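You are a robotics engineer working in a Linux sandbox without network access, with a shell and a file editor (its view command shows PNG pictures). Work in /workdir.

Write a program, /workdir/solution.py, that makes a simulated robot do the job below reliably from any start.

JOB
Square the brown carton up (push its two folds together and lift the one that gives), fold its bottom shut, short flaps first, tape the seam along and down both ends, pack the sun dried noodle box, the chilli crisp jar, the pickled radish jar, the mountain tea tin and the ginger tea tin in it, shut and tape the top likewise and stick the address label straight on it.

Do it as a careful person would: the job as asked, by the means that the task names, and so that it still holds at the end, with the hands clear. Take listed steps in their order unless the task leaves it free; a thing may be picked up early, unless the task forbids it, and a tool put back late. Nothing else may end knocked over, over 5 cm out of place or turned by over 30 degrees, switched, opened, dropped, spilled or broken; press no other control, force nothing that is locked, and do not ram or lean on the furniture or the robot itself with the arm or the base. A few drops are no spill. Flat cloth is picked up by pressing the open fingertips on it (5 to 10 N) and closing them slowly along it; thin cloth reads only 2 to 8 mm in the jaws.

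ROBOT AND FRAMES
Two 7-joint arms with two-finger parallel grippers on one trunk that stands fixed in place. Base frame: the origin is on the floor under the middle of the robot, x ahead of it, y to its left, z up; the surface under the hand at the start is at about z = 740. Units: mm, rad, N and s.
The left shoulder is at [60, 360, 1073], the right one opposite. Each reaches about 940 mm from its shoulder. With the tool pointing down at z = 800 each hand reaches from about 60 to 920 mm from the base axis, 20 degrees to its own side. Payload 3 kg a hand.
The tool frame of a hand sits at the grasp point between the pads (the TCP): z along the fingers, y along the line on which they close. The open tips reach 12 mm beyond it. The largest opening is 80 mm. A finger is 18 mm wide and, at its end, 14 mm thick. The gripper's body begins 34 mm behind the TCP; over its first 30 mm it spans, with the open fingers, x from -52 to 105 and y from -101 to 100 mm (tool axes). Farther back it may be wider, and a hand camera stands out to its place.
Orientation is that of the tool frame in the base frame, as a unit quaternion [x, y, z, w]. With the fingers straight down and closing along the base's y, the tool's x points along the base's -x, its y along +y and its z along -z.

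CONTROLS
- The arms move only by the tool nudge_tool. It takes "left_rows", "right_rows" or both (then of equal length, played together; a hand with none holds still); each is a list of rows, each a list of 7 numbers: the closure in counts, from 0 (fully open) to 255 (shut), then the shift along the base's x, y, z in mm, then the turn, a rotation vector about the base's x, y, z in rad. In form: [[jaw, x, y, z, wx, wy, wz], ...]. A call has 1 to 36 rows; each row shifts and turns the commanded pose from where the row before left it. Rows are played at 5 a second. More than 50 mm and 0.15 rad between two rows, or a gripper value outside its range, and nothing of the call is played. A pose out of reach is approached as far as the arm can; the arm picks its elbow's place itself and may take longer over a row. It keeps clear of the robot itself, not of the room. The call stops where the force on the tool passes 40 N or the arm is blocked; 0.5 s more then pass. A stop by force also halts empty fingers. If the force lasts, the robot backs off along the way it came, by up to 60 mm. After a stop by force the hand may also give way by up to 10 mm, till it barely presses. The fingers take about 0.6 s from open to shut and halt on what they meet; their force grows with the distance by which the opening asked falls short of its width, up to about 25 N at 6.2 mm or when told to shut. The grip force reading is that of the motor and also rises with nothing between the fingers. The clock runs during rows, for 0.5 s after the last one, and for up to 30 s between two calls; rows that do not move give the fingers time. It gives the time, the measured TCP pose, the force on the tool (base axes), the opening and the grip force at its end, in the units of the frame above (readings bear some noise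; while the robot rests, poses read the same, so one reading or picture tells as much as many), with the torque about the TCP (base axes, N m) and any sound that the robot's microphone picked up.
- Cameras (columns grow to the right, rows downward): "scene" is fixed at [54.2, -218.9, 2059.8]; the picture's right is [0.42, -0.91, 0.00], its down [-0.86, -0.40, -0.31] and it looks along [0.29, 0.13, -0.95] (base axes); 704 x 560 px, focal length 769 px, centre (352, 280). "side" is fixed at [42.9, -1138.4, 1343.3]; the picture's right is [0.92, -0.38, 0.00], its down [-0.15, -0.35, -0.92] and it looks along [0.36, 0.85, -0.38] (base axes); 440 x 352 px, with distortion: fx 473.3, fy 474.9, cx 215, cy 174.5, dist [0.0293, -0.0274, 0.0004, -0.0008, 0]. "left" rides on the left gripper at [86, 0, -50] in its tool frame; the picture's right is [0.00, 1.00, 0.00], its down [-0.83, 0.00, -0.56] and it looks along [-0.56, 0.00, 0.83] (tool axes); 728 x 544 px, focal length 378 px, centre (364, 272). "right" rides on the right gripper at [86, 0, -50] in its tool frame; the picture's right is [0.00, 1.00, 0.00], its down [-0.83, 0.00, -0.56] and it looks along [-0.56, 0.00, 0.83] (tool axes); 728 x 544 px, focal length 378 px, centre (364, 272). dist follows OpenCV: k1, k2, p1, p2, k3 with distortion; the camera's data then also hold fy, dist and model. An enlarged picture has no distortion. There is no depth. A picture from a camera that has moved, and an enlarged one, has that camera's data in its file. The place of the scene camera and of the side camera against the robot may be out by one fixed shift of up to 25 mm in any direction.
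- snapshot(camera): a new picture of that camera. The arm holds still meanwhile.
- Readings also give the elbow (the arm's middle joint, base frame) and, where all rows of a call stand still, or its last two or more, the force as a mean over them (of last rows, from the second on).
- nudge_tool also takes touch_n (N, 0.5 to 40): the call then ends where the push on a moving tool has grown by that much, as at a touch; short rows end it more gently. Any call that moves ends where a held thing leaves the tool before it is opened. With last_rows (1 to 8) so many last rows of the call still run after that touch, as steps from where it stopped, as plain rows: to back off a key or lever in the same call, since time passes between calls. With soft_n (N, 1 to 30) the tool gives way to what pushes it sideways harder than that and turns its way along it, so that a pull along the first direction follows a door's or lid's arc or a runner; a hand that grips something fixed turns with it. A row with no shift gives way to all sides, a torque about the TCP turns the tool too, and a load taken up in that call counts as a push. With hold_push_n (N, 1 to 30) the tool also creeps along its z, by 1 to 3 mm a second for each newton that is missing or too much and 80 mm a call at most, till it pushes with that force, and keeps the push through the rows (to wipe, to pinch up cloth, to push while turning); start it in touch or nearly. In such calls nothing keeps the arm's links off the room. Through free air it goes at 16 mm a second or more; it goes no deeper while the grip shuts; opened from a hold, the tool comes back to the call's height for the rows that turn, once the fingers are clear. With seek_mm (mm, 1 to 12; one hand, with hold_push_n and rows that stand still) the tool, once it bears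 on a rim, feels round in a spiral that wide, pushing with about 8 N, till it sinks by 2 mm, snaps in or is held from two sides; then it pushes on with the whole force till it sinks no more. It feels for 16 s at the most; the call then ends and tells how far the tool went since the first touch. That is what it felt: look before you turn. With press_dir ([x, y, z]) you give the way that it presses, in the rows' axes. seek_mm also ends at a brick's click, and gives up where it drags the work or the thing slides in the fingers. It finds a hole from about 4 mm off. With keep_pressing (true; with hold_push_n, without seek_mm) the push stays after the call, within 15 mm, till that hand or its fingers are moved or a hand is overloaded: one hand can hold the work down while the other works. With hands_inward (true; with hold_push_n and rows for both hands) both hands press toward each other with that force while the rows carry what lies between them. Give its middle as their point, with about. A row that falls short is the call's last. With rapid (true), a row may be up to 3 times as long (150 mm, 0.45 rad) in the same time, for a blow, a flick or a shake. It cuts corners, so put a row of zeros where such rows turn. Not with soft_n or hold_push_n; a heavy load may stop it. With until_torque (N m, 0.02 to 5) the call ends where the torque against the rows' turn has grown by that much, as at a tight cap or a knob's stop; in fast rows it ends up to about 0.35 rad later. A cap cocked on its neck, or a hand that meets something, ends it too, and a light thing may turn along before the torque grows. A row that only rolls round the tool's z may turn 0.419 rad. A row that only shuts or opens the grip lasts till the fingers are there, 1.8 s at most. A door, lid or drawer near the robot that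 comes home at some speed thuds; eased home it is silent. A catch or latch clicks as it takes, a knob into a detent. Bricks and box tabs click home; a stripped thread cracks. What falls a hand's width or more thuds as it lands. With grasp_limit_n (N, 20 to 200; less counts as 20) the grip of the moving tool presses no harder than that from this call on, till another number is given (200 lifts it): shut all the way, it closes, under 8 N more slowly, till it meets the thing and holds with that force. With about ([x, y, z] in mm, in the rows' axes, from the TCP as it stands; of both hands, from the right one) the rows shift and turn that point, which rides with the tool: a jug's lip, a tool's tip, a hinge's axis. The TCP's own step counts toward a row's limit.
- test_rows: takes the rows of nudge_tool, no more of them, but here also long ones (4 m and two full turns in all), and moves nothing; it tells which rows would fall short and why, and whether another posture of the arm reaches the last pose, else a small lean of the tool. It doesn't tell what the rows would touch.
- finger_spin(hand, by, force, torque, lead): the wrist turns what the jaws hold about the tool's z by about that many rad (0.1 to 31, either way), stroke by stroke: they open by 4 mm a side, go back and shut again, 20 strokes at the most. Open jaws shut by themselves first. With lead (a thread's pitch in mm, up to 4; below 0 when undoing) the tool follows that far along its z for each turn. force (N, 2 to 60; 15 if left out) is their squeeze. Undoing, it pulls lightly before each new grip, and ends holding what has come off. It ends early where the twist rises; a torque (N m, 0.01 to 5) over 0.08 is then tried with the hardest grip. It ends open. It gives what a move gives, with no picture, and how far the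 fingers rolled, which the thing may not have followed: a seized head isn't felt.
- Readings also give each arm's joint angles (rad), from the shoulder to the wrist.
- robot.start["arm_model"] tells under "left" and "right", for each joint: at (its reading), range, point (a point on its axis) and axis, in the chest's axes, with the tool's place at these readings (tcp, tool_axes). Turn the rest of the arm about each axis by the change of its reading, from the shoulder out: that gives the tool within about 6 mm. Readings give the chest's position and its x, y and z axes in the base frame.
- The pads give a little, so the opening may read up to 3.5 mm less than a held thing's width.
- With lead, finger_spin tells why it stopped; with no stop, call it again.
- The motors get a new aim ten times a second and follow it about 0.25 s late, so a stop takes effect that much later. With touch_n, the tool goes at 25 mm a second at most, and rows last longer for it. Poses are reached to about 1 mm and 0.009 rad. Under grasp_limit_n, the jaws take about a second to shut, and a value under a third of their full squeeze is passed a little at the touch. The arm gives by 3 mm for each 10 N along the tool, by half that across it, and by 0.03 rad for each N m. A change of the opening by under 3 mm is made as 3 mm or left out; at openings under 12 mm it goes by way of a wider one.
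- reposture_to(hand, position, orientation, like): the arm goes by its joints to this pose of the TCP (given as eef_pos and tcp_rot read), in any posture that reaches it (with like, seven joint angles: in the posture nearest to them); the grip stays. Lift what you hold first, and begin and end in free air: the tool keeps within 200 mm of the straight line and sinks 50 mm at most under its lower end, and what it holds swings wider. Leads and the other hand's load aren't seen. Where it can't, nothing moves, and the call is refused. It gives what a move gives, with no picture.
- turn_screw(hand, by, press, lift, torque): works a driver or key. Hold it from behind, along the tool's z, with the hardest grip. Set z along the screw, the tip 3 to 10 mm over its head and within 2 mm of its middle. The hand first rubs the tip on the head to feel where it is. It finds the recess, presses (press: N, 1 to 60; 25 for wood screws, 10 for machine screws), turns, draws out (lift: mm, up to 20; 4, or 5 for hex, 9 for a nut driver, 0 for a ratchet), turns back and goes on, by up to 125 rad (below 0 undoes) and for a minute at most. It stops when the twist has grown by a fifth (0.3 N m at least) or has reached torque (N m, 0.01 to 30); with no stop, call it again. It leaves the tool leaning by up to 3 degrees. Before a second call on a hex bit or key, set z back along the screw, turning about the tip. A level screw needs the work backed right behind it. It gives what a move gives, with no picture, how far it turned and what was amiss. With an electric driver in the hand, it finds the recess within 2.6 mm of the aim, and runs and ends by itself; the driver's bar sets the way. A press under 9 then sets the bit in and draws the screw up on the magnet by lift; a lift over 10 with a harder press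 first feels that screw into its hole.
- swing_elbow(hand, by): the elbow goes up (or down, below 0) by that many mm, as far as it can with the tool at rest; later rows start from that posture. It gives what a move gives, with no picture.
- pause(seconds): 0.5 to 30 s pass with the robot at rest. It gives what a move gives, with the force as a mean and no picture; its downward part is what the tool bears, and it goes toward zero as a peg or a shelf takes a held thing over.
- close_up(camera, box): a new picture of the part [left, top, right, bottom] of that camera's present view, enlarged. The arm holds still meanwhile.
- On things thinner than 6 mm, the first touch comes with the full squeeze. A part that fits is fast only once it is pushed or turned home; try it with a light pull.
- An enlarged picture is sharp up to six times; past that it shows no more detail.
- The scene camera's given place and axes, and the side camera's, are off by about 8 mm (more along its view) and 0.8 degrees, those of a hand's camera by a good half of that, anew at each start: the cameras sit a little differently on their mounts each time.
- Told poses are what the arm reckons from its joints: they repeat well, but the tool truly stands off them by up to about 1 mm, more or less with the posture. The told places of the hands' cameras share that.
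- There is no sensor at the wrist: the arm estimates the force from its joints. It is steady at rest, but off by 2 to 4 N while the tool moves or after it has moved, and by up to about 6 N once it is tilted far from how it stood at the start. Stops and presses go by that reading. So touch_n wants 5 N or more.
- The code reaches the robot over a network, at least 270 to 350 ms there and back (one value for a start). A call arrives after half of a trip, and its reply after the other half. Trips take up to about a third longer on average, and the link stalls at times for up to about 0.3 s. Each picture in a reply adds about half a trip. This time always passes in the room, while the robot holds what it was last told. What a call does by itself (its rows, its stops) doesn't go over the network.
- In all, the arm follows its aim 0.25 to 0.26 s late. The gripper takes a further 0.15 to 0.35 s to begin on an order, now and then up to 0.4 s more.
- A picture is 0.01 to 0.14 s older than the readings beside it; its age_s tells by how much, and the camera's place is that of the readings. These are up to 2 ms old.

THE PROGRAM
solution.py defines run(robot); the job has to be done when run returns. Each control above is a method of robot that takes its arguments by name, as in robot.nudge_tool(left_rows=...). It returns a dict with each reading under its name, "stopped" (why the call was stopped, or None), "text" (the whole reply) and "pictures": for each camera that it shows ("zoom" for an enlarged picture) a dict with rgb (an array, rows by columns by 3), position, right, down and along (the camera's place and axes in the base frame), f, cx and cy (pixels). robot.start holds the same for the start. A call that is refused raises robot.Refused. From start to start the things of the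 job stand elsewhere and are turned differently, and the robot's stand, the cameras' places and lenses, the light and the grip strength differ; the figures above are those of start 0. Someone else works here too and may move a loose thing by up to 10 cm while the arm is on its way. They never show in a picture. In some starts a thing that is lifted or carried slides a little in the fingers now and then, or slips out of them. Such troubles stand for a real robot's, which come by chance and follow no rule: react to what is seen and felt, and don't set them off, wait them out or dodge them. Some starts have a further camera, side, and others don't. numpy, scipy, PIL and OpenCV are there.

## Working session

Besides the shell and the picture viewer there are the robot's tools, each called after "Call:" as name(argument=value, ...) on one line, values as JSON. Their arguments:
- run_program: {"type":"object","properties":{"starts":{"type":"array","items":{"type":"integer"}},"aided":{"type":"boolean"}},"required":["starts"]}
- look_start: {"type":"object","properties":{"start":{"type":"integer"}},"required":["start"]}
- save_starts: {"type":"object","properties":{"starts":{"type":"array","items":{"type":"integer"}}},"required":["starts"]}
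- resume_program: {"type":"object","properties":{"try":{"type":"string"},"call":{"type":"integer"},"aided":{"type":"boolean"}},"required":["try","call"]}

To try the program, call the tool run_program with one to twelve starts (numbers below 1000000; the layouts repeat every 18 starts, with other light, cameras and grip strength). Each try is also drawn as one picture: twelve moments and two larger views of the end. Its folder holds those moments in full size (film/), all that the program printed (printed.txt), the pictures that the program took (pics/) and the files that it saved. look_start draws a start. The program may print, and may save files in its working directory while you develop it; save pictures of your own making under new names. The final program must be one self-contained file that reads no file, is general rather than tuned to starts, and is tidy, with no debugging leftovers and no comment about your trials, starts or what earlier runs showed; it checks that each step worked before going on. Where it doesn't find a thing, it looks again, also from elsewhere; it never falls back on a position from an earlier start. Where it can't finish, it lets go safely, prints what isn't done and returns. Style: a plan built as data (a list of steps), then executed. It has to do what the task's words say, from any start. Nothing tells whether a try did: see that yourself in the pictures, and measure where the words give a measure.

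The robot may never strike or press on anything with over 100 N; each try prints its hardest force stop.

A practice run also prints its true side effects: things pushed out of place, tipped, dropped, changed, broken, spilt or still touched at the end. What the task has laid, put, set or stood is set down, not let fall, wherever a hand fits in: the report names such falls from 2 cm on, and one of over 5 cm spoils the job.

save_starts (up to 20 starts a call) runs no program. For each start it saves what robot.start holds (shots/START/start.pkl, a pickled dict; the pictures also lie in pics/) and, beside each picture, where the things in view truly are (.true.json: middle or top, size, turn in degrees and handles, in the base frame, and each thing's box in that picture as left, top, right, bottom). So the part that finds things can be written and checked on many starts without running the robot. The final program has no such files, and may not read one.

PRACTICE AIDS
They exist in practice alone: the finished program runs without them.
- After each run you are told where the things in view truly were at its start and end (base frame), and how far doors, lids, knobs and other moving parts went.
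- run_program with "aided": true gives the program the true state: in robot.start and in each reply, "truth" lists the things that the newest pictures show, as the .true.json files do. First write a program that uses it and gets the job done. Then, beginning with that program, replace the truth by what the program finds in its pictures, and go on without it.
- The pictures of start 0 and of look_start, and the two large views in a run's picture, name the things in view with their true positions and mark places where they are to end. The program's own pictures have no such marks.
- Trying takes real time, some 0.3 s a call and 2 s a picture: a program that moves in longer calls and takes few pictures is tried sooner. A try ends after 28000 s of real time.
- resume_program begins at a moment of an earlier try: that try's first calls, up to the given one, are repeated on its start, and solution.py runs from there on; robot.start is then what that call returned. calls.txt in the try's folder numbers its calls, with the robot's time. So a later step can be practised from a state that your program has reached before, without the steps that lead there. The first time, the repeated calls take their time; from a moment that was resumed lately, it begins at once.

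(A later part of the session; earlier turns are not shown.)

```bash
cd /workdir && ls && wc -l src/* && ls runs | tail -5 && cat dev/mk.py
```

```text
dev
pics
runs
shots
solution.py
src
start0
   141 src/a_core.py
    93 src/b_arm.py
   277 src/c_rig.py
   284 src/d_eye.py
   337 src/e_carton.py
   274 src/g_job.py
   432 src/h_steps.py
    26 src/i_run.py
   130 src/z_dev.py
  1994 total
109_start67
109_start68
110_start61
111_start61
112_start55
"""mk.py SPECS LAST [TAIL]: builds solution.py from src/ with the development tail; SPECS = - or RUN:START:STEP,..."""
import sys, glob, pickle, json, numpy as np
specs, last = sys.argv[1], int(sys.argv[2])
st = pickle.load(open('/workdir/shots/0/start.pkl', 'rb'))
states = {}
for spec in specs.split(',') if specs != '-' else []:
    run, start, first = spec.split(':'); folder = f'/workdir/runs/{run}_start{start}'
    state = open(f'{folder}/state{int(first):02d}.pkl', 'rb').read(); n = pickle.loads(state)[-1]
    t = [float(l.split()[1]) for l in open(f'{folder}/calls.txt') if l.split()[0] == str(n)][0]
    cams = {}
    for c in ('side', 'scene'):
        for f in sorted(glob.glob(f'/workdir/runs/*_start{start}/pics/000_{c}.json'))[:1]:
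            p = json.load(open(f)); import cv2
            cams[c] = {**{k: p[k] for k in ('position', 'right', 'down', 'along', 'f', 'cx', 'cy')}, 'shape': cv2.imread(f[:-4] + 'png').shape[:2]}
    states[t] = state, int(first), cams; print(folder.split('/')[-1], 'call', n, 't', t, list(cams))
s = ''.join(open(f).read() for f in sorted(glob.glob('/workdir/src/*.py')))
s += 'ARM0 = %r\nSTATES = %r\n' % ({'arm_model': st['arm_model']}, states)
s += open(sys.argv[3]).read() if len(sys.argv) > 3 else 'def run(robot):\n    steps(begin(robot), last=%d)\n' % last
open('/workdir/solution.py', 'w').write(s)
```

```bash
cd /workdir && cat src/a_core.py src/b_arm.py
```

```text
"""Sets up a flat carton, packs it, tapes it and labels it with two arms. Units: mm, N, degrees."""
import math
from itertools import takewhile
from typing import NamedTuple

import cv2
import numpy as np
from scipy.spatial.transform import Rotation

X, Y, Z = np.eye(3)
HANDS = ('left', 'right')
OTHER = {'left': 'right', 'right': 'left'}
SIDE = {'left': 1, 'right': -1}
TABLE = 740.0
HIGH = 1090.0                       # height at which the hands travel


class Trouble(Exception):
    """A step did not work."""


class OutOfReach(Trouble):
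    """The arms have no way to do something, and did not try."""


# ---------------------------------------------------------------- geometry

def vec(*values):
    return np.array(values, float)


def unit(v):
    return np.asarray(v, float) / np.linalg.norm(v)


def cos_sin(angle):
    return math.cos(math.radians(angle)), math.sin(math.radians(angle))


def shift(x=0.0, y=0.0, z=0.0):
    T = np.eye(4)
    T[:3, 3] = x, y, z
    return T


def turn(axis, angle):
    T = np.eye(4)
    T[:3, :3] = Rotation.from_rotvec(unit(axis) * math.radians(angle)).as_matrix()
    return T


def stand(x, y, yaw, z=TABLE):
    return shift(x, y, z) @ turn(Z, yaw)


def axes(z, x):
    """The orientation whose z axis is z and whose x axis is nearest to x."""
    z = unit(z)
    x = unit(x - z * np.dot(x, z))
    T = np.eye(4)
    T[:3, :3] = np.column_stack([x, np.cross(z, x), z])
    return T


def touch(place, orientation, part=(0, 0, 0)):
    """The tool pose that brings the tool's point `part` to `place`."""
    return shift(*place) @ orientation @ shift(*-vec(*part))


def apply(T, points):
    return np.asarray(points, float) @ T[..., :3, :3].swapaxes(-1, -2) + (T[:3, 3] if T.ndim == 2 else T[..., None, :3, 3])


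def yaw_of(T):
    return math.degrees(math.atan2(-T[0, 1], T[1, 1]))


def wrap(angle, period=360):
    return (angle + period / 2) % period - period / 2


def raised(T, height=HIGH):
    return shift(z=max(0, height - T[2, 3])) @ T


def difference(a, b):
    return b[:3, 3] - a[:3, 3], Rotation.from_matrix(b[:3, :3] @ a[:3, :3].T).as_rotvec()


def distance(a, b):
    """How far apart two poses are, with 100 mm for each radian."""
    move, spin = difference(a, b)
    return np.linalg.norm(move) + 100 * np.linalg.norm(spin)


def blend(a, b, share):
    move, spin = difference(a, b)
    T = shift(*(a[:3, 3] + move * share))
    T[:3, :3] = Rotation.from_rotvec(spin * share).as_matrix() @ a[:3, :3]
    return T


def row_count(a, b, step, spin_step):
    move, spin = difference(a, b)
    return max(1, math.ceil(max(np.linalg.norm(move) / step, np.linalg.norm(spin) / spin_step) - 1e-6))


def filled(ways, step, spin_step):
    """Equally long lists of poses for each hand, with poses between them so that no step is longer than given."""
    out = {hand: [way[0]] for hand, way in ways.items()}
    for goals in list(zip(*ways.values()))[1:]:
        starts = [way[-1] for way in out.values()]
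        n = max(row_count(a, b, step, spin_step) for a, b in zip(starts, goals))
        for way, a, b in zip(out.values(), starts, goals):
            way += [blend(a, b, k / n) for k in range(1, n + 1)]
    return out


DOWN = axes(-Z, -X)                 # fingers down, closing along y, camera toward the robot


def box_distance(box, centres, radii=0):
    """Distances from spheres to a box, given as (pose, half sizes), or a drum, given as (pose, (radius, half height))."""
    local = apply(np.linalg.inv(box[0]), centres)
    if len(box[1]) == 2:
        local = np.stack([np.hypot(local[..., 0], local[..., 1]), local[..., 2]], -1)
    outside = np.abs(local) - box[1]
    return np.linalg.norm(np.maximum(outside, 0), axis=-1) + np.minimum(outside.max(-1), 0) - radii


def cloud(box):
    """Spheres (rows of centre and radius) that stand in for a box or a drum."""
    pose, half = box
    if len(half) == 2:
        return np.array([[*apply(pose, (0, 0, z)), half[0]] for z in (-half[1] / 2, half[1] / 2)])
    grid = np.stack(np.meshgrid(*[np.linspace(-h, h, int(h / 12) + 2) for h in half]), -1).reshape(-1, 3)
    return np.c_[apply(pose, grid), np.zeros(len(grid))]


def gap(boxes, spheres):
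    return min([box_distance(box, spheres[:, :3], spheres[:, 3]).min() for box in boxes], default=np.inf)


# ---------------------------------------------------------------- the arms' kinematics and outline

def beads(a, b, radius, count):
    return [np.r_[vec(*a) + (vec(*b) - vec(*a)) * t, radius] for t in np.linspace(0, 1, count)]


HAND_BODY = np.array(beads((0, -80, -54), (0, 80, -54), 21, 9) + beads((0, -76, -78), (0, 76, -78), 25, 7)
                     + beads((-38, 0, -55), (-38, 0, -68), 17, 2) + beads((96, 0, -57), (104, 0, -61), 20, 2)
                     + beads((0, 0, -219), (0, 0, -137), 45, 3) + [[58, 0, -125, 28]])
LINK_BEADS = 21                     # the first spheres of an outline belong to the links, the rest to the hand


def fingers(opening):
    return [bead for side in (-1, 1) for bead in beads((0, side * (opening / 2 + 6), 4), (0, side * (opening / 2 + 12), -26), 9, 3)]


class Arm:
    """Works on whole batches of joint vectors."""

    def __init__(self, model, chest):
        self.zero, self.limits = np.array(model['at']), np.array(model['range'])
        self.axis = np.array([unit(a) for a in model['axis']])
        self.shoulder = np.add(model['point'][0], chest)
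        self.link = np.diff(np.vstack([model['point'], model['tcp']]), axis=0)
        self.tool = Rotation.from_matrix(np.array(model['tool_axes']).T).as_matrix()
        self.cross = np.array([np.cross(np.eye(3), a) for a in self.axis])
        self.cross2 = self.cross @ self.cross

    def forward(self, q):
        """Gives the tool's place and orientation and each joint's place and axis."""
        angle = (q - self.zero)[..., None, None]
        joint = np.eye(3) + np.sin(angle) * self.cross + (1 - np.cos(angle)) * self.cross2
        R, places, directions = np.eye(3), [np.broadcast_to(self.shoulder, q.shape[:-1] + (3,))], []
        for i in range(7):
            R = R @ joint[..., i, :, :]
            directions.append(R @ self.axis[i])
            places.append(places[-1] + R @ self.link[i])
        return places[-1], R @ self.tool, np.stack(places[:-1], -2), np.stack(directions, -2)

    def solve(self, q, pose, rounds):
        middle, half = self.limits.mean(1), np.ptp(self.limits, axis=1) / 2
        for k in range(rounds + 1):
            p, R, places, directions = self.forward(q)
            error = np.concatenate([(pose[..., :3, 3] - p) / 300,
                                    Rotation.from_matrix(pose[..., :3, :3] @ R.swapaxes(1, 2)).as_rotvec()], -1)
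            if k == rounds:
                return q, 300 * np.linalg.norm(error, axis=1)
            J = np.concatenate([np.cross(directions, p[:, None] - places) / 300, directions], -1)
            W = np.clip(1.02 - ((q - middle) / half) ** 6, 0.02, 1)[..., None] * J
            dq = (W @ np.linalg.solve(J.swapaxes(1, 2) @ W + 1e-4 * np.eye(6), error[..., None]))[..., 0]
            q = np.clip(q + dq * np.minimum(1, 0.4 / (np.abs(dq).max(1, keepdims=True) + 1e-9)), *self.limits.T)

    def follow(self, q, poses):
        """Joint paths along the poses from each of q, and how far (rad) they stay from limits and singular postures."""
        path, margin = [], np.inf
        for k in range(poses.shape[-3]):
            before = q
            q, error = self.solve(q, poses[..., k, :, :], 3 if k else 25)
            free = np.minimum(q - self.limits[:, 0], self.limits[:, 1] - q).min(-1)
            free = np.minimum(free, np.minimum(np.abs(q[:, 5]) + 0.1, q[:, 3] - 0.5))
            if k:
                free = np.minimum(free, 0.9 - np.abs(q - before).max(-1))
            margin = np.minimum(margin, free - np.maximum(error - 0.5, 0) / 10)
            path.append(q)
        return np.stack(path, 1), margin

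    def outline(self, q, load):
        """Spheres (centres, radii) round the links, the hand and what it holds."""
        p, R, places, directions = self.forward(q)
        elbow, wrist, a4, a5, a6 = places[..., 3, :], places[..., 4, :], *np.moveaxis(directions[..., 3:6, :], -2, 0)
        fore = a5 * np.sign((a5 * (wrist - elbow)).sum(-1, keepdims=True))
        links = [(places[..., 0, :], places[..., 2, :], 62, 5), (elbow - 45 * a4, elbow + 45 * a4, 60, 3),
                 (wrist - 354 * fore, wrist - 234 * fore, 57, 3),
                 (wrist - 194 * fore + 45 * a6, wrist - 64 * fore + 82 * a6, 40, 4),
                 (wrist - 5 * a6, wrist + 82 * a6, 48, 3), (wrist, p - 207 * R[..., 2], 46, 3)]
        hand = np.vstack([HAND_BODY, *load])
        centres = np.stack([a + (b - a) * t for a, b, _, n in links for t in np.linspace(0, 1, n)], -2)
        centres = np.concatenate([centres, p[..., None, :] + hand[:, :3] @ R.swapaxes(-1, -2)], -2)
        return centres, np.r_[[r for _, _, r, n in links for _ in range(n)], hand[:, 3]]

    def seeds(self, count):
        low, high = vec(-1, -0.5, -0.8, 1.2, -2.4, 0.6, -3.0), vec(1, 0.8, 0.8, 2.6, 2.4, 2.2, 1.6)
        return np.random.default_rng(0).uniform(low, high, (count, 7))


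def arm_room(a, b):
    """A score for the room between two outlines. The hands may come nearer to each other than the links."""
    gaps = np.linalg.norm(a[0][..., :, None, :] - b[0][..., None, :, :], axis=-1) - a[1][:, None] - b[1]
    hands = gaps[..., LINK_BEADS:, LINK_BEADS:].min((-1, -2))
    links = np.minimum(gaps[..., :LINK_BEADS, :].min((-1, -2)), gaps[..., :LINK_BEADS].min((-1, -2)))
    return np.minimum(hands / 40, links / 150)
```

```bash
cd /workdir && cat src/c_rig.py
```

```text
# ---------------------------------------------------------------- moving

GENTLE, FIRM = 20, 200                # limits of the grip


class Move(NamedTuple):
    ways: dict                      # for one or both hands, equally long lists of poses or of (pose, opening)
    step: float = 45                # the longest row
    width: tuple = None             # the openings between which the jaws must then hold something
    sound: str = None               # what must be heard during it
    unless: str = None              # it is left out if this was heard during the move before
    touch: float = None             # the force at which it ends early
    guard: float = None             # the force at which it has met something and fails
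    push: float = None              # the force with which the fingers bear down during it
    squeeze: float = None           # the hardest grip from here on
    stay: bool = False              # only the jaws move, wherever the move before has left the hand
    wait: float = 0                 # seconds to hold still afterwards
    slack: float = 0                # by how much the arm may fall short of its end
    joints: dict = {}               # the postures in which hands begin, if they have to travel here first


def go(hand, *points, **options):
    return Move({hand: points}, **options)


def both(place, *values, **options):
    """A move of both hands through place(hand, value) for each value."""
    return Move({hand: [place(hand, value) for value in values] for hand in HANDS}, **options)


def pose_of(point):
    return point[0] if isinstance(point, tuple) else point


def strokes(moves):
    """Equally long lists of the poses through which the moves lead each hand."""
    now = {hand: pose_of(way[0]) for move in moves[::-1] for hand, way in move.ways.items()}
    ways = {hand: [] for move in moves for hand in move.ways}
    for move in moves:
        count = len(next(iter(move.ways.values())))
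        for k in range(count - 1, -1, -3)[::-1]:
            now.update({hand: pose_of(way[k]) for hand, way in move.ways.items()})
            for hand in ways:
                ways[hand].append(now[hand])
    return {hand: [pose_of(next(m.ways[hand][0] for m in moves if hand in m.ways))] + way for hand, way in ways.items()}


def sweep(moves, loads={}):
    """Spheres that fill the room through which the moves lead the hands and what they hold."""
    tracks, bodies = {}, {}
    for move in moves:
        for hand, way in move.ways.items():
            for point in way:
                if isinstance(point, tuple) or hand not in bodies:
                    bodies[hand] = np.vstack([HAND_BODY, fingers(point[1] if isinstance(point, tuple) else 0),
                                              *loads.get(hand, ())])
                tracks.setdefault(hand, []).append(np.c_[apply(pose_of(point), bodies[hand][:, :3]), bodies[hand][:, 3]])
    return np.vstack([np.linspace(a, b, int(np.abs(b - a).max() / 15) + 2)[1:].reshape(-1, 4)
                      for track in tracks.values() for a, b in zip(track[:1] + track, track)])


PARKED = {hand: shift(310, 550 * SIDE[hand], HIGH + 80) @ DOWN for hand in HANDS}
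PARKED_JOINTS = vec(0, -0.9, 0, 2.7, 0, 1.4, 0)
SHOULDER_ROOM = 160                 # the robot lets no arm come nearer to the other one's shoulder
WORK = ('table', 'flat', 'carton')


class Rig:
    """The robot, with the poses and openings that its hands were last told."""

    def __init__(self, robot):
        self.robot, self.now = robot, robot.start
        self.arms = {h: Arm(robot.start['arm_model'][h], robot.start['chest position']) for h in HANDS}
        self.aim = {h: self.pose(h) for h in HANDS}
        self.jaws = {h: 80 for h in HANDS}
        self.loads = {}                             # spheres round what a hand holds
        self.heard = ''                             # during the last move
        self.busy = None                            # the hand that must stay where it is
        self.things = {'table': [(shift(z=TABLE - 500), (3000, 3000, 510))],       # boxes that the arms avoid
                       'trunk': [(shift(-360), (200, 150, 3000))]
                       + [(shift(50, 360 * SIDE[h], 640), (85, 85, 300)) for h in HANDS]}

    def pose(self, hand):
        T = shift(*self.now[hand + '_eef_pos'])
        T[:3, :3] = Rotation.from_quat(self.now[hand + '_tcp_rot']).as_matrix()
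        return T

    def joints(self, hand):
        return np.array(self.now[hand + '_joint angles'])

    def force(self, hand):
        return np.array(self.now[hand + '_force'])

    def width(self, hand):
        return self.now[hand + '_grip_width']

    def outline(self, hand, joints=None):
        return self.arms[hand].outline(self.joints(hand) if joints is None else joints, self.loads.get(hand, ()))

    def boxes(self, without=()):
        return [box for name, boxes in self.things.items() if name not in without for box in boxes]

    def nudge(self, move):
        """Plays one move. False if it ended at a touch."""
        if move.unless and move.unless in self.heard:
            return True
        rows, aim = {h: [] for h in move.ways}, dict(self.aim)
        for points in zip(*move.ways.values()):
            goals = {}
            for hand, point in zip(rows, points):
                goals[hand], self.jaws[hand] = point if isinstance(point, tuple) else (point, self.jaws[hand])
                if move.push:
                    goals[hand] = shift(z=aim[hand][2, 3] - goals[hand][2, 3]) @ goals[hand]
                if move.stay:
                    goals[hand] = aim[hand]
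            n = max(row_count(aim[h], goals[h], move.step, 0.14) for h in rows)
            for hand in rows:
                closure = round(255 * (1 - self.jaws[hand] / 80))
                rows[hand] += [[closure] + (np.concatenate(difference(aim[hand], goals[hand])) / n).tolist()] * n
            aim.update(goals)
        forces = {'touch_n': move.touch or move.guard, 'hold_push_n': move.push, 'grasp_limit_n': move.squeeze}
        options = {name: force for name, force in forces.items() if force}
        self.heard, stop = '', None
        for first in range(0, max(map(len, rows.values())), 36):
            self.now = self.robot.nudge_tool(**{h + '_rows': rows[h][first:first + 36] for h in rows}, **options)
            self.heard += ''.join(line for line in self.now['text'].splitlines() if line.startswith('heard'))
            stop = self.now['stopped'] or next((why for why in ('out of reach', 'other arm') if why in self.now['text']), None)
            if stop:
                break
        self.aim = {h: self.pose(h) for h in HANDS} if stop or move.push else aim
        near = not self.now['stopped'] and all(distance(self.aim[h], aim[h]) < move.slack for h in rows)
        if stop and not near and not (move.touch and 'as much as was asked' in stop):
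            raise Trouble(stop)
        if move.width and not all(move.width[0] < self.width(h) < move.width[1] for h in rows):
            raise Trouble('the jaws do not hold what they should')
        if move.sound and move.sound not in self.heard:
            raise Trouble('no %s was heard' % move.sound)
        for _ in range(math.ceil(move.wait / 30)):
            self.now = self.robot.pause(seconds=min(move.wait, 30))
        return not stop

    def rehearse(self, moves):
        """Asks the robot whether its arms can follow the moves from where they are."""
        ways = strokes([Move({hand: [self.aim[hand]] for hand in strokes(moves)})] + moves)
        while len(next(iter(ways.values()))) > 37:
            detours = [[distance(a, b) + distance(b, c) - distance(a, c) for a, b, c in zip(way, way[1:], way[2:])]
                       for way in ways.values()]
            for way in ways.values():
                del way[1 + np.argmin(np.sum(detours, axis=0))]
        verdict = self.robot.test_rows(**{hand + '_rows': [[0, *np.concatenate(difference(a, b)).tolist()]
                                                           for a, b in zip(way, way[1:])] for hand, way in ways.items()})['text']
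        if 'fall short' in verdict:
            raise OutOfReach(verdict)

    def rise(self, hand):
        if self.aim[hand][2, 3] < HIGH - 60:
            self.nudge(go(hand, raised(self.aim[hand])))

    def route(self, hand, goal, other):
        """A way through free air to these joint angles, past the other arm's outline: (score, joint angles on it)."""
        arm, here = self.arms[hand], self.joints(hand)
        for spread, count in ((0, 1), (0.35, 60), (0.7, 200)):
            via = (here + goal) / 2 + np.random.default_rng(0).normal(0, spread, (count, 7))
            via = np.clip(via, *(arm.limits + [0.15, -0.15]).T)
            paths = np.concatenate([np.linspace(here, via, 9, axis=1)[:, 1:], np.linspace(via, goal, 9, axis=1)[:, 1:]], 1)
            room = np.minimum(self.room(hand, paths[:, :-1], True), arm_room(self.outline(hand, paths[:, :-1]), other).min(1))
            score = np.minimum(room, 0.6) - 0.02 * np.abs(np.diff(paths, axis=1)).sum((1, 2)) + 0.02 * np.abs(goal - here).sum()
            if score.max() > 0.45:
                break
        return score.max(), paths[np.argmax(score)]

    def travel(self, hand, pose, goal):
        """Goes to the pose, which the joint angles `goal` reach, in hops that keep the arm on a clear route."""
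        score, path = self.route(hand, goal, self.outline(OTHER[hand]))
        if score < 0:
            raise OutOfReach('no clear way for the %s arm' % hand)
        for k, joints in enumerate(path):
            last = k == len(path) - 1
            corner = k == 7 and not np.allclose(2 * joints, path[6] + path[8])
            if last or corner or np.abs(path[k + 1] - self.joints(hand)).max() > 0.9:
                place, R = (pose[:3, 3], pose[:3, :3]) if last else self.arms[hand].forward(joints)[:2]
                try:
                    self.now = self.robot.reposture_to(hand=hand, position=place.tolist(), like=joints.tolist(),
                                                       orientation=Rotation.from_matrix(R).as_quat().tolist())
                except self.robot.Refused as refusal:
                    if last:
                        raise OutOfReach(str(refusal))
                self.aim[hand] = self.pose(hand)
                if self.now['stopped']:
                    raise Trouble(self.now['stopped'])

    def park(self, hand):
        self.rise(hand)
        if np.linalg.norm(difference(self.aim[hand], PARKED[hand])[0]) > 10:
            self.travel(hand, PARKED[hand], self.arms[hand].solve(PARKED_JOINTS[None], PARKED[hand], 20)[0][0])

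    def room(self, hand, paths, carried=False):
        """A score for the room that joint paths leave between the things and the links, or the whole arm."""
        centres, radii = self.outline(hand, paths)
        count = None if carried else LINK_BEADS
        shoulder = shift(*self.arms[OTHER[hand]].shoulder), (SHOULDER_ROOM, SHOULDER_ROOM)
        gaps = np.min([box_distance(box, centres[..., :count, :], radii[:count]).min(1) for box in self.boxes() + [shoulder]], axis=0)
        return (gaps / np.where(np.arange(gaps.shape[1]) < LINK_BEADS, 100, 60)).min(1)

    def postures(self, hand, stroke):
        """The best few distinct joint paths along the stroke, and their scores: over 0 is feasible, 0.6 is easy."""
        arm = self.arms[hand]
        paths, margin = arm.follow(np.vstack([self.joints(hand), arm.seeds(39 * (hand != self.busy))]), np.array(stroke))
        twist = 0.03 * np.abs(paths[..., [0, 2]]).max(1).sum(1) + 0.015 * np.abs(paths[..., 4]).max(1)
        good = np.argsort(-margin)[:max(1, (margin > 0).sum())]
        paths, score = paths[good], np.minimum(margin[good], 0.6)
        score = np.minimum(score, self.room(hand, paths)) + 0.05 - twist[good]
        keep = []
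        for i in np.argsort(-score):
            if len(keep) < 6 and all(np.abs(paths[i, 0] - paths[k, 0]).max() > 0.3 for k in keep):
                keep.append(i)
        return paths[keep], score[keep]

    def rate(self, moves, touching=WORK, floor=-np.inf):
        """The score of the moves and the joint angles to begin them with. Gives up on scores under `floor`."""
        clear, options = (gap(self.boxes(touching), sweep(moves, self.loads)) - 2) / 40, {}
        if clear <= floor:
            return clear, None
        for hand, stroke in filled(strokes(moves), 70, 0.3).items():
            paths, scores = options[hand] = self.postures(hand, stroke)
            if scores[0] <= floor:
                return scores[0], None
        if len(options) == 1:
            if OTHER[hand] == self.busy:
                scores = np.minimum(scores, arm_room(self.outline(hand, paths), self.outline(self.busy)).min(1))
            return min(clear, scores.max()), {hand: paths[np.argmax(scores), 0]}
        first = list(takewhile(lambda move: list(move.ways) == list(moves[0].ways)[:1], moves))
        alone = len(*filled(strokes(first), 70, 0.3).values()) - 1 if first else 0
        (left, left_scores), (right, right_scores) = options['left'], options['right']
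        room = arm_room(self.outline('left', left[:, None, alone::2]), self.outline('right', right[None, :, alone::2]))
        room, scores = room.min(-1), np.minimum.outer(left_scores, right_scores)
        score = np.minimum(scores, room)
        i, k = np.unravel_index(np.argmax(score + 0.05 * (room + np.add.outer(left_scores, right_scores))), score.shape)
        return min(clear, score[i, k]), {'left': left[i, 0], 'right': right[k, 0]}

    def choose(self, variants, touching=WORK, floor=-np.inf, enough=0.35):
        """Of several lists of moves, the best one: (score, index, joint angles)."""
        best = floor, None, None
        for index, moves in enumerate(variants):
            score, joints = self.rate(moves, touching, best[0])
            if score > best[0]:
                best = score, index, joints
            if best[0] >= enough:
                break
        return best

    def prepare(self, variants, touching=WORK):
        """The best variant's index and moves. The first move of each hand tells the posture to travel into."""
        _, index, joints = self.choose(variants, touching, 0)
        if index is None:
            raise OutOfReach('the arms cannot reach their work')
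        joints.pop(self.busy, None)
        return index, [move._replace(joints={h: joints.pop(h) for h in move.ways if h in joints}) for move in variants[index]]

    def play(self, moves):
        waiting = {hand for move in moves for hand in move.joints}
        for k, move in enumerate(moves):
            for hand, joints in move.joints.items():
                other = OTHER[hand]
                self.rise(hand)
                if other != self.busy and (other in waiting or all(other not in m.ways for m in moves)):
                    self.park(other)
                self.travel(hand, pose_of(move.ways[hand][0]), joints)
                waiting.remove(hand)
                if not waiting and len(moves) > k + 2:
                    self.rehearse(moves[k:])
            self.nudge(move)

    def perform(self, variants, touching=WORK):
        self.play(self.prepare(variants, touching)[1])
```

```bash
cd /workdir && cat src/d_eye.py
```

```text
# ---------------------------------------------------------------- seeing

def block(low, high):
    """The corners of a box."""
    return np.array([(x, y, z) for x in (low[0], high[0]) for y in (low[1], high[1]) for z in (low[2], high[2])], float)


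def drum(radius, low, high):
    return np.array([(*np.multiply(radius, cos_sin(a)), z) for a in range(0, 360, 15) for z in (low, high)])


def ramp(values, zero, one):
    return np.clip((values - zero) / (one - zero), 0, 1)


def tint(red, yellow, spread):
    """How near a pixel's tone (redness, yellowness, brightness; the table's is 0) comes to this colour."""
    return lambda tone: ramp(np.hypot(tone[..., 0] - red, tone[..., 1] - yellow), spread * 1.5, spread * 0.5)


def either(*colours):
    return lambda tone: np.max([colour(tone) for colour in colours], axis=0)


class View:
    """A picture of a hand's camera, taken with the jaws open."""

    def __init__(self, hand, picture):
        self.hand, self.focal, self.centre = hand, picture['f'], vec(picture['cx'] - 0.5, picture['cy'] - 0.5)
        self.pose = shift(*picture['position'])
        self.pose[:3, :3] = np.column_stack([picture['right'], picture['down'], picture['along']])
        red, green, blue = np.log(cv2.GaussianBlur(np.float32(picture['rgb']), (0, 0), 0.7) + 4).transpose(2, 0, 1)
        tone = np.dstack([red - green, green - blue, green])
        rows, columns = np.indices(green.shape)
        self.open = np.float32((rows < self.centre[1] + 0.27 * self.focal) | (abs(columns - self.centre[0]) < 0.32 * self.focal))
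        grey = tone[(np.abs(tone[..., :2]).max(-1) < 0.14) & (green > 4.4) & (self.open > 0)]
        grey = grey[grey[:, :2].sum(1) < np.percentile(grey[:, :2].sum(1), 70)] if len(grey) > 99 else vec(0, 0, 5)[None]
        self.tone = tone - np.float32(np.median(grey, axis=0))

    def project(self, points, mount):
        """`mount` is how the camera sits off its told place: a shift and a rotation vector in degrees."""
        seen = apply(np.linalg.inv(self.pose), points) - mount[:3]
        seen = seen - np.cross(np.radians(mount[3:]), seen)
        return self.centre + self.focal * seen[..., :2] / np.maximum(seen[..., 2:], 20)


def sample(image, pixels):
    return cv2.remap(image, np.float32(np.clip(pixels, -9, 9999)), None, cv2.INTER_LINEAR)


def outline_points(parts):
    """Points on the outline of convex parts in a picture: weights on their corners, and outward normals."""
    corners, cover = np.vstack(parts), np.zeros((1400, 1600), np.uint8)
    weights, normals, first = [], [], 0
    for part in parts:
        hull = cv2.convexHull(np.float32(part), returnPoints=False).ravel() + first
        cv2.fillConvexPoly(cover, np.int32(np.round((corners[hull] + 400) * 8)), 1, shift=3)
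        for a, b in zip(hull, np.roll(hull, -1)):
            edge = corners[b] - corners[a]
            count = int(np.clip(np.linalg.norm(edge) / 4 + 0.5, 0, 200))
            for share in (np.arange(count) + 0.5) / max(count, 1):
                weights.append(np.bincount([a, b], [1 - share, share], len(corners)))
                normals.append(unit([edge[1], -edge[0]]))
        first += len(part)
    weights, normals = np.reshape(weights, (-1, len(corners))), np.reshape(normals, (-1, 2))
    column, row = np.clip(np.int32(weights @ corners + 2.5 * normals + 400.5), 0, [1599, 1399]).T
    return weights[cover[row, column] == 0], normals[cover[row, column] == 0]


class Sight(NamedTuple):
    values: np.ndarray              # x, y, yaw and what else the shape takes
    support: float                  # the share of the outline at which the pictures show an edge

    @property
    def pose(self):
        return stand(*self.values[:3])


class Eyes:
    """Finds things in the pictures of the hands' cameras."""

    def __init__(self):
        self.mount = {hand: np.zeros(6) for hand in HANDS}

    def chart(self, views, colour, height, frame, size, cell):
        """A grid about the frame on a level plane; for each point its share of the colour and whether it is seen."""
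        xs, ys = [np.arange(-half, half + 1, cell) for half in size]
        points = apply(frame, np.stack(np.broadcast_arrays(xs[:, None], ys[None], height), -1))
        total = count = 0
        for view in views:
            pixels = view.project(points, self.mount[view.hand])
            seen = sample(view.open, pixels)
            total, count = total + seen * sample(np.float32(colour(view.tone)), pixels), count + seen
        return points, np.dstack([total / np.maximum(count, 0.5), np.minimum(count, 1)])

    def spot(self, views, colour, height, patches, rims, frame, size, yaws, cell=3, allowed=None):
        """Where level patches show most of the colour and their rims least: (x, y, yaw, contrast)."""
        def stencil(polygons, yaw):
            mask = np.zeros((2 * reach + 1,) * 2, np.float32)
            for polygon in polygons:
                hull = cv2.convexHull(np.float32(apply(turn(Z, yaw), polygon)[:, 1::-1] / cell + reach))
                cv2.fillConvexPoly(mask, np.int32(hull * 8), 1, shift=3)
            return mask

        def mean(mask, unseen):
            sums = cv2.filter2D(chart, -1, mask / mask.sum(), borderType=cv2.BORDER_CONSTANT)
            return sums[..., 0] / (sums[..., 1] + unseen * (1 - sums[..., 1]))

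        points, chart = self.chart(views, colour, height, frame, size, cell)
        reach, best = int(np.linalg.norm(np.vstack(rims)[:, :2], axis=1).max() / cell) + 1, []
        barred = 0 if allowed is None else 2 * ~allowed(points)
        for yaw in yaws:
            inside = stencil(patches, yaw)
            match = mean(inside, 0.5) - mean(stencil(rims, yaw) * (1 - inside), 0.04) - barred
            k = np.unravel_index(match.argmax(), match.shape)
            best.append((*points[k][:2], yaw_of(frame) + yaw, match[k]))
        return vec(*max(best, key=lambda found: found[3]))

    def fit(self, views, colour, shape, guess, doubt, reaches=(10, 6, 4, 2.5, 2.5), calibrate=False):
        """Moves the outline of shape(*further values), stood at x, y and yaw, onto the edges of the colour."""
        def corners(state, view):
            parts = apply(stand(*state[:3]), np.vstack(shape(*state[3:n])))
            return view.project(parts, state[n:].reshape(2, 6)[HANDS.index(view.hand)])

        n, maps = len(guess), [np.float32(colour(view.tone)) for view in views]
        state = prior = np.concatenate([guess, *self.mount.values()])
        doubt = np.r_[doubt, [4, 4, 4, 0.45, 0.45, 0.45] * 2][:n + 12 * calibrate]
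        cuts = np.cumsum([len(part) for part in shape(*guess[3:])])[:-1]
        for reach in reaches:
            slopes, offsets, strengths, whole = [], [], [], 0
            for view, image in zip(views, maps):
                here = corners(state, view)
                weights, normals = outline_points(np.split(here, cuts))
                steps = np.arange(-reach - 2.5, reach + 2.6, 0.5)
                across = (weights @ here)[:, None] + steps[:, None] * normals[:, None]
                seen = sample(view.open, across).min(1) > 0.9 if len(across) else []
                if np.any(seen):
                    whole = max(whole, len(seen))
                    drop = cv2.filter2D(sample(image, across[seen]), -1, vec(1, 1, 1, 1, 1, 0, -1, -1, -1, -1, -1)[None] / 5)
                    best = np.argmax(drop[:, 5:-5] * (1 - 0.3 * np.abs(steps[5:-5]) / reach), axis=1) + 5
                    moved = [corners(state + 0.1 * step, view) - here for step in np.eye(len(state))[:len(doubt)]]
                    slopes.append(np.einsum('pc,kcd,pd->pk', weights[seen], moved, normals[seen], optimize=True) / 0.1)
                    offsets.append(steps[best])
                    strengths.append(drop[np.arange(len(best)), best])
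            if not slopes:
                return Sight(state[:n], 0)
            slopes, offsets, strengths = np.vstack(slopes), np.concatenate(offsets), np.concatenate(strengths)
            change, drift = np.zeros(len(doubt)), (state - prior)[:len(doubt)]
            for scale in (reach, reach / 2, reach / 3, reach / 3):
                weighted = slopes.T * ramp(strengths, 0.2, 0.5) / (1 + ((offsets - slopes @ change) / scale) ** 2) / 4
                change = np.linalg.solve(weighted @ slopes + np.diag(doubt ** -2.0), weighted @ offsets - drift / doubt ** 2)
            state = state + np.r_[change, np.zeros(len(state) - len(doubt))]
        self.mount = dict(zip(HANDS, state[n:].reshape(2, 6)))
        shown = (strengths > 0.3) & (np.abs(offsets - slopes @ change) < 1.6)
        return Sight(state[:n], shown.sum() / max(len(shown), 0.8 * whole))


# ---------------------------------------------------------------- the things, as the cameras see them

def band(channel, zero, one):
    """A colour that grows with a mix of redness, yellowness and brightness."""
    return lambda tone: ramp(tone @ np.float32(channel), zero, one)


def all_of(*colours):
    return lambda tone: np.prod([colour(tone) for colour in colours], axis=0)


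def solid(colour):
    """The colour with the gaps in its print filled."""
    return lambda tone: cv2.morphologyEx(np.float32(colour(tone)), cv2.MORPH_CLOSE, np.ones((21, 21)))


REDNESS, YELLOWNESS, BRIGHTNESS = np.eye(3)
BROWN = tint(0.23, 0.32, 0.17)
RED = all_of(band(REDNESS, 0.35, 0.65), band((-0.15, 1, 0), 0.2, 0.08))
GREEN = band(REDNESS, -0.1, -0.3)
ORANGE = all_of(band(REDNESS, 0.42, 0.55), band(YELLOWNESS, 0.3, 0.45))
GOLD = all_of(band(REDNESS, 0.4, 0.3), band(REDNESS, -0.15, -0.05), either(
    band(YELLOWNESS, 0.4, 0.55), all_of(band(BRIGHTNESS, 0.3, 0.45), band(YELLOWNESS, 0.08, 0.18))))
BLUE = all_of(band((1, 1, 0), -0.25, -0.5), band(YELLOWNESS, -0.08, -0.2))
WHITE = all_of(band(BRIGHTNESS, 0, 0.3), tint(0, 0, 0.12))
GREY = all_of(band(BRIGHTNESS, -0.9, -0.6), tint(0, 0, 0.17))
WARM = band((1, 1, 0), 0.02, 0.09)


class Kind(NamedTuple):
    colour: object
    parts: list                     # convex bodies that show the colour, in the thing's frame on the table
    period: float                   # the turn after which it looks the same
    size: np.ndarray = None         # half sizes
    mark: object = None             # a colour that tells it from other things, if its own does not


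TIN = [block((-21.7, -21.7, 0), (21.7, 21.7, 68))], 90, vec(23.5, 23.5, 34)
JAR = Kind(GOLD, [drum(23, 55, 64)], 10, vec(25, 25, 32))
KINDS = {
    'noodle box': Kind(either(BLUE, tint(0.06, 0.17, 0.09)), [block((-57, -21, 2), (57, 21, 40))], 180, vec(58, 22, 20),
                       solid(BLUE)),
    'chilli jar': JAR, 'radish jar': JAR, 'mountain tin': Kind(GREEN, *TIN), 'ginger tin': Kind(ORANGE, *TIN),
    'gun': Kind(RED, [drum(36.2, 54, 55), block((-187.6, -36.3, 15), (-60.4, -18.3, 44))], 360),
    'label': Kind(WHITE, [block((-50, -31, 75), (50, 31, 75.5))], 180),
    'flat': Kind(BROWN, [np.array([(x, y, z) for x in (-118, 118) for y, z in
                                   ((168.4, 3), (168.4, 4), (30, 10), (-167.2, 13.5), (-167.2, 3))])], 180)}
GOODS = tuple(KINDS)[:5]
ROOM = stand(600, -100, 0), (480, 560)              # where the work may lie: frame and half sizes


def find(eyes, views, name, frame=ROOM[0], size=ROOM[1], allowed=None):
    """Seeks a thing in a part of the table. Of the yaws that look the same it gets the one nearest to the frame's."""
    kind = KINDS[name]
    tops = [part[part[:, 2] > part[:, 2].max() - 11] for part in kind.parts]
    rims = [top + 9 * np.sign(top - top.mean(0)) for top in tops]
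    yaws = np.arange(-kind.period / 2, kind.period / 2, 10 if kind.period <= 90 else 5) if kind.period > 10 else [0]
    guess = eyes.spot(views, kind.mark or kind.colour, np.mean([top[:, 2].mean() for top in tops]), tops, rims,
                      frame, size, yaws, 4 if name in ('flat', 'gun') else 3, allowed)
    best, doubt = Sight(guess[:3], 0), (20, 20, 10 if len(yaws) > 1 else 0.01)
    nearby = [guess[:3] + sign * offset for offset in 15 * np.eye(3)[:2 + (len(yaws) > 1)] for sign in (1, -1)]
    for k, start in enumerate([guess[:3], np.r_[frame[:2, 3], yaw_of(frame)], *nearby]):
        if guess[3] > 0.2 and (k < 2 or best.support < 0.5):
            sight = eyes.fit(views, kind.colour, lambda: kind.parts, start, doubt, (12, 8, 5, 3, 2.5, 2.5))
            if sight.support > best.support and (allowed is None or allowed(sight.pose[:3, 3])):
                best = sight
    return best


def find_table(eyes, views, flat):
    """Its frame, in the middle of the near edge with x across that edge, and half its width."""
    def slab(half, near=0, far=140):
        return block((near, -half, -3), (far, half, 0))

    guess = eyes.spot(views, either(GREY, BROWN), 0, [slab(365)], [slab(405, -40)], flat, (600, 640), range(-45, 46, 3), 8,
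                      lambda points: np.linalg.norm(points - flat[:3, 3], axis=-1) < 330)
    return eyes.fit(views, GREY, lambda half: [slab(half, 0, 3000)], np.r_[guess[:3], 365], (30, 30, 10, 20), (20, 12, 6, 3))


def find_leaflet(eyes, views, table):
    """The middle of its foot, with x away from the robot."""
    guess = eyes.spot(views, all_of(WARM, GREY), 0, [block((0, -210, 0), (25, 210, 0))], [block((-20, -240, 0), (25, 240, 0))],
                      table @ shift(420), (130, 400), (-2, 0, 2), 3,
                      lambda points: (np.abs(apply(np.linalg.inv(table), points) - (420, -30, 0)) < 90).all(-1))
    plate = np.array([(x, y, z) for x, z in ((3, 0), (14, 30)) for y in (-210, 210)], float)
    return eyes.fit(views, WARM, lambda: [plate], guess[:3], (10, 20, 1), (6, 4, 2.5))


HINGES = [(turn(Z, 90) @ shift(102, 0, 44), 68), (turn(Z, -90) @ shift(102, 0, 44), 68),
          (shift(72, 0, 48), 98), (turn(Z, 180) @ shift(72, 0, 48), 98)]


def standing_boxes(height, *flaps):
    """A carton whose frame is that high over the table, with its left, right, far and near flaps leaning outward."""
    return [(shift(z=height / 2 + 23), (74, 104, height / 2 + 23))] + [
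        (shift(z=height) @ hinge @ turn(Y, angle) @ shift(z=35.5), (2, half, 35.5)) for (hinge, half), angle in zip(HINGES, flaps)]


def standing_parts(height):
    return lambda *flaps: [apply(pose, block(-vec(*half), half)) for pose, half in standing_boxes(height, *flaps)]


def lying_parts(shut):
    """A carton on its side, with its far end shut or open. Its upper wall lies `skew` to the left of the lower."""
    def shape(skew):
        shear = np.array([X, Y, (0, skew / 147, math.sqrt(max(1 - (skew / 140) ** 2, 0.01)))])
        return [part @ shear - skew / 2 * Y for part in parts]

    parts = [block((-46, -103.5, 0), (46, 103.5, 147)), block((-118, -98, 0), (52 if shut else 118, 98, 147)),
             block((-115, -103.5, 8), (46 if shut else 115, 103.5, 139))]
    return shape


def find_carton(eyes, views, shape, guess, doubt):
    """Seeks the carton where it is expected, then all round that place."""
    best = eyes.fit(views, BROWN, shape, guess, doubt, (16, 10, 6, 4, 2.5, 2.5))
    if best.support < 0.6:
        body = shape(*guess[3:])[0]
        rough = eyes.spot(views, BROWN, body[:, 2].mean(), [body], [body + 50 * np.sign(body)], stand(*guess[:3]),
                          (330, 330), [0], 6)
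        for yaw in (0, 20, -20, 40, -40):
            start = np.r_[rough[:2], guess[2] + yaw, guess[3:]]
            sight = eyes.fit(views, BROWN, shape, start, doubt, (40, 30, 20, 14, 10, 6, 4, 2.5, 2.5))
            best = sight if sight.support > best.support else best
    return best
```

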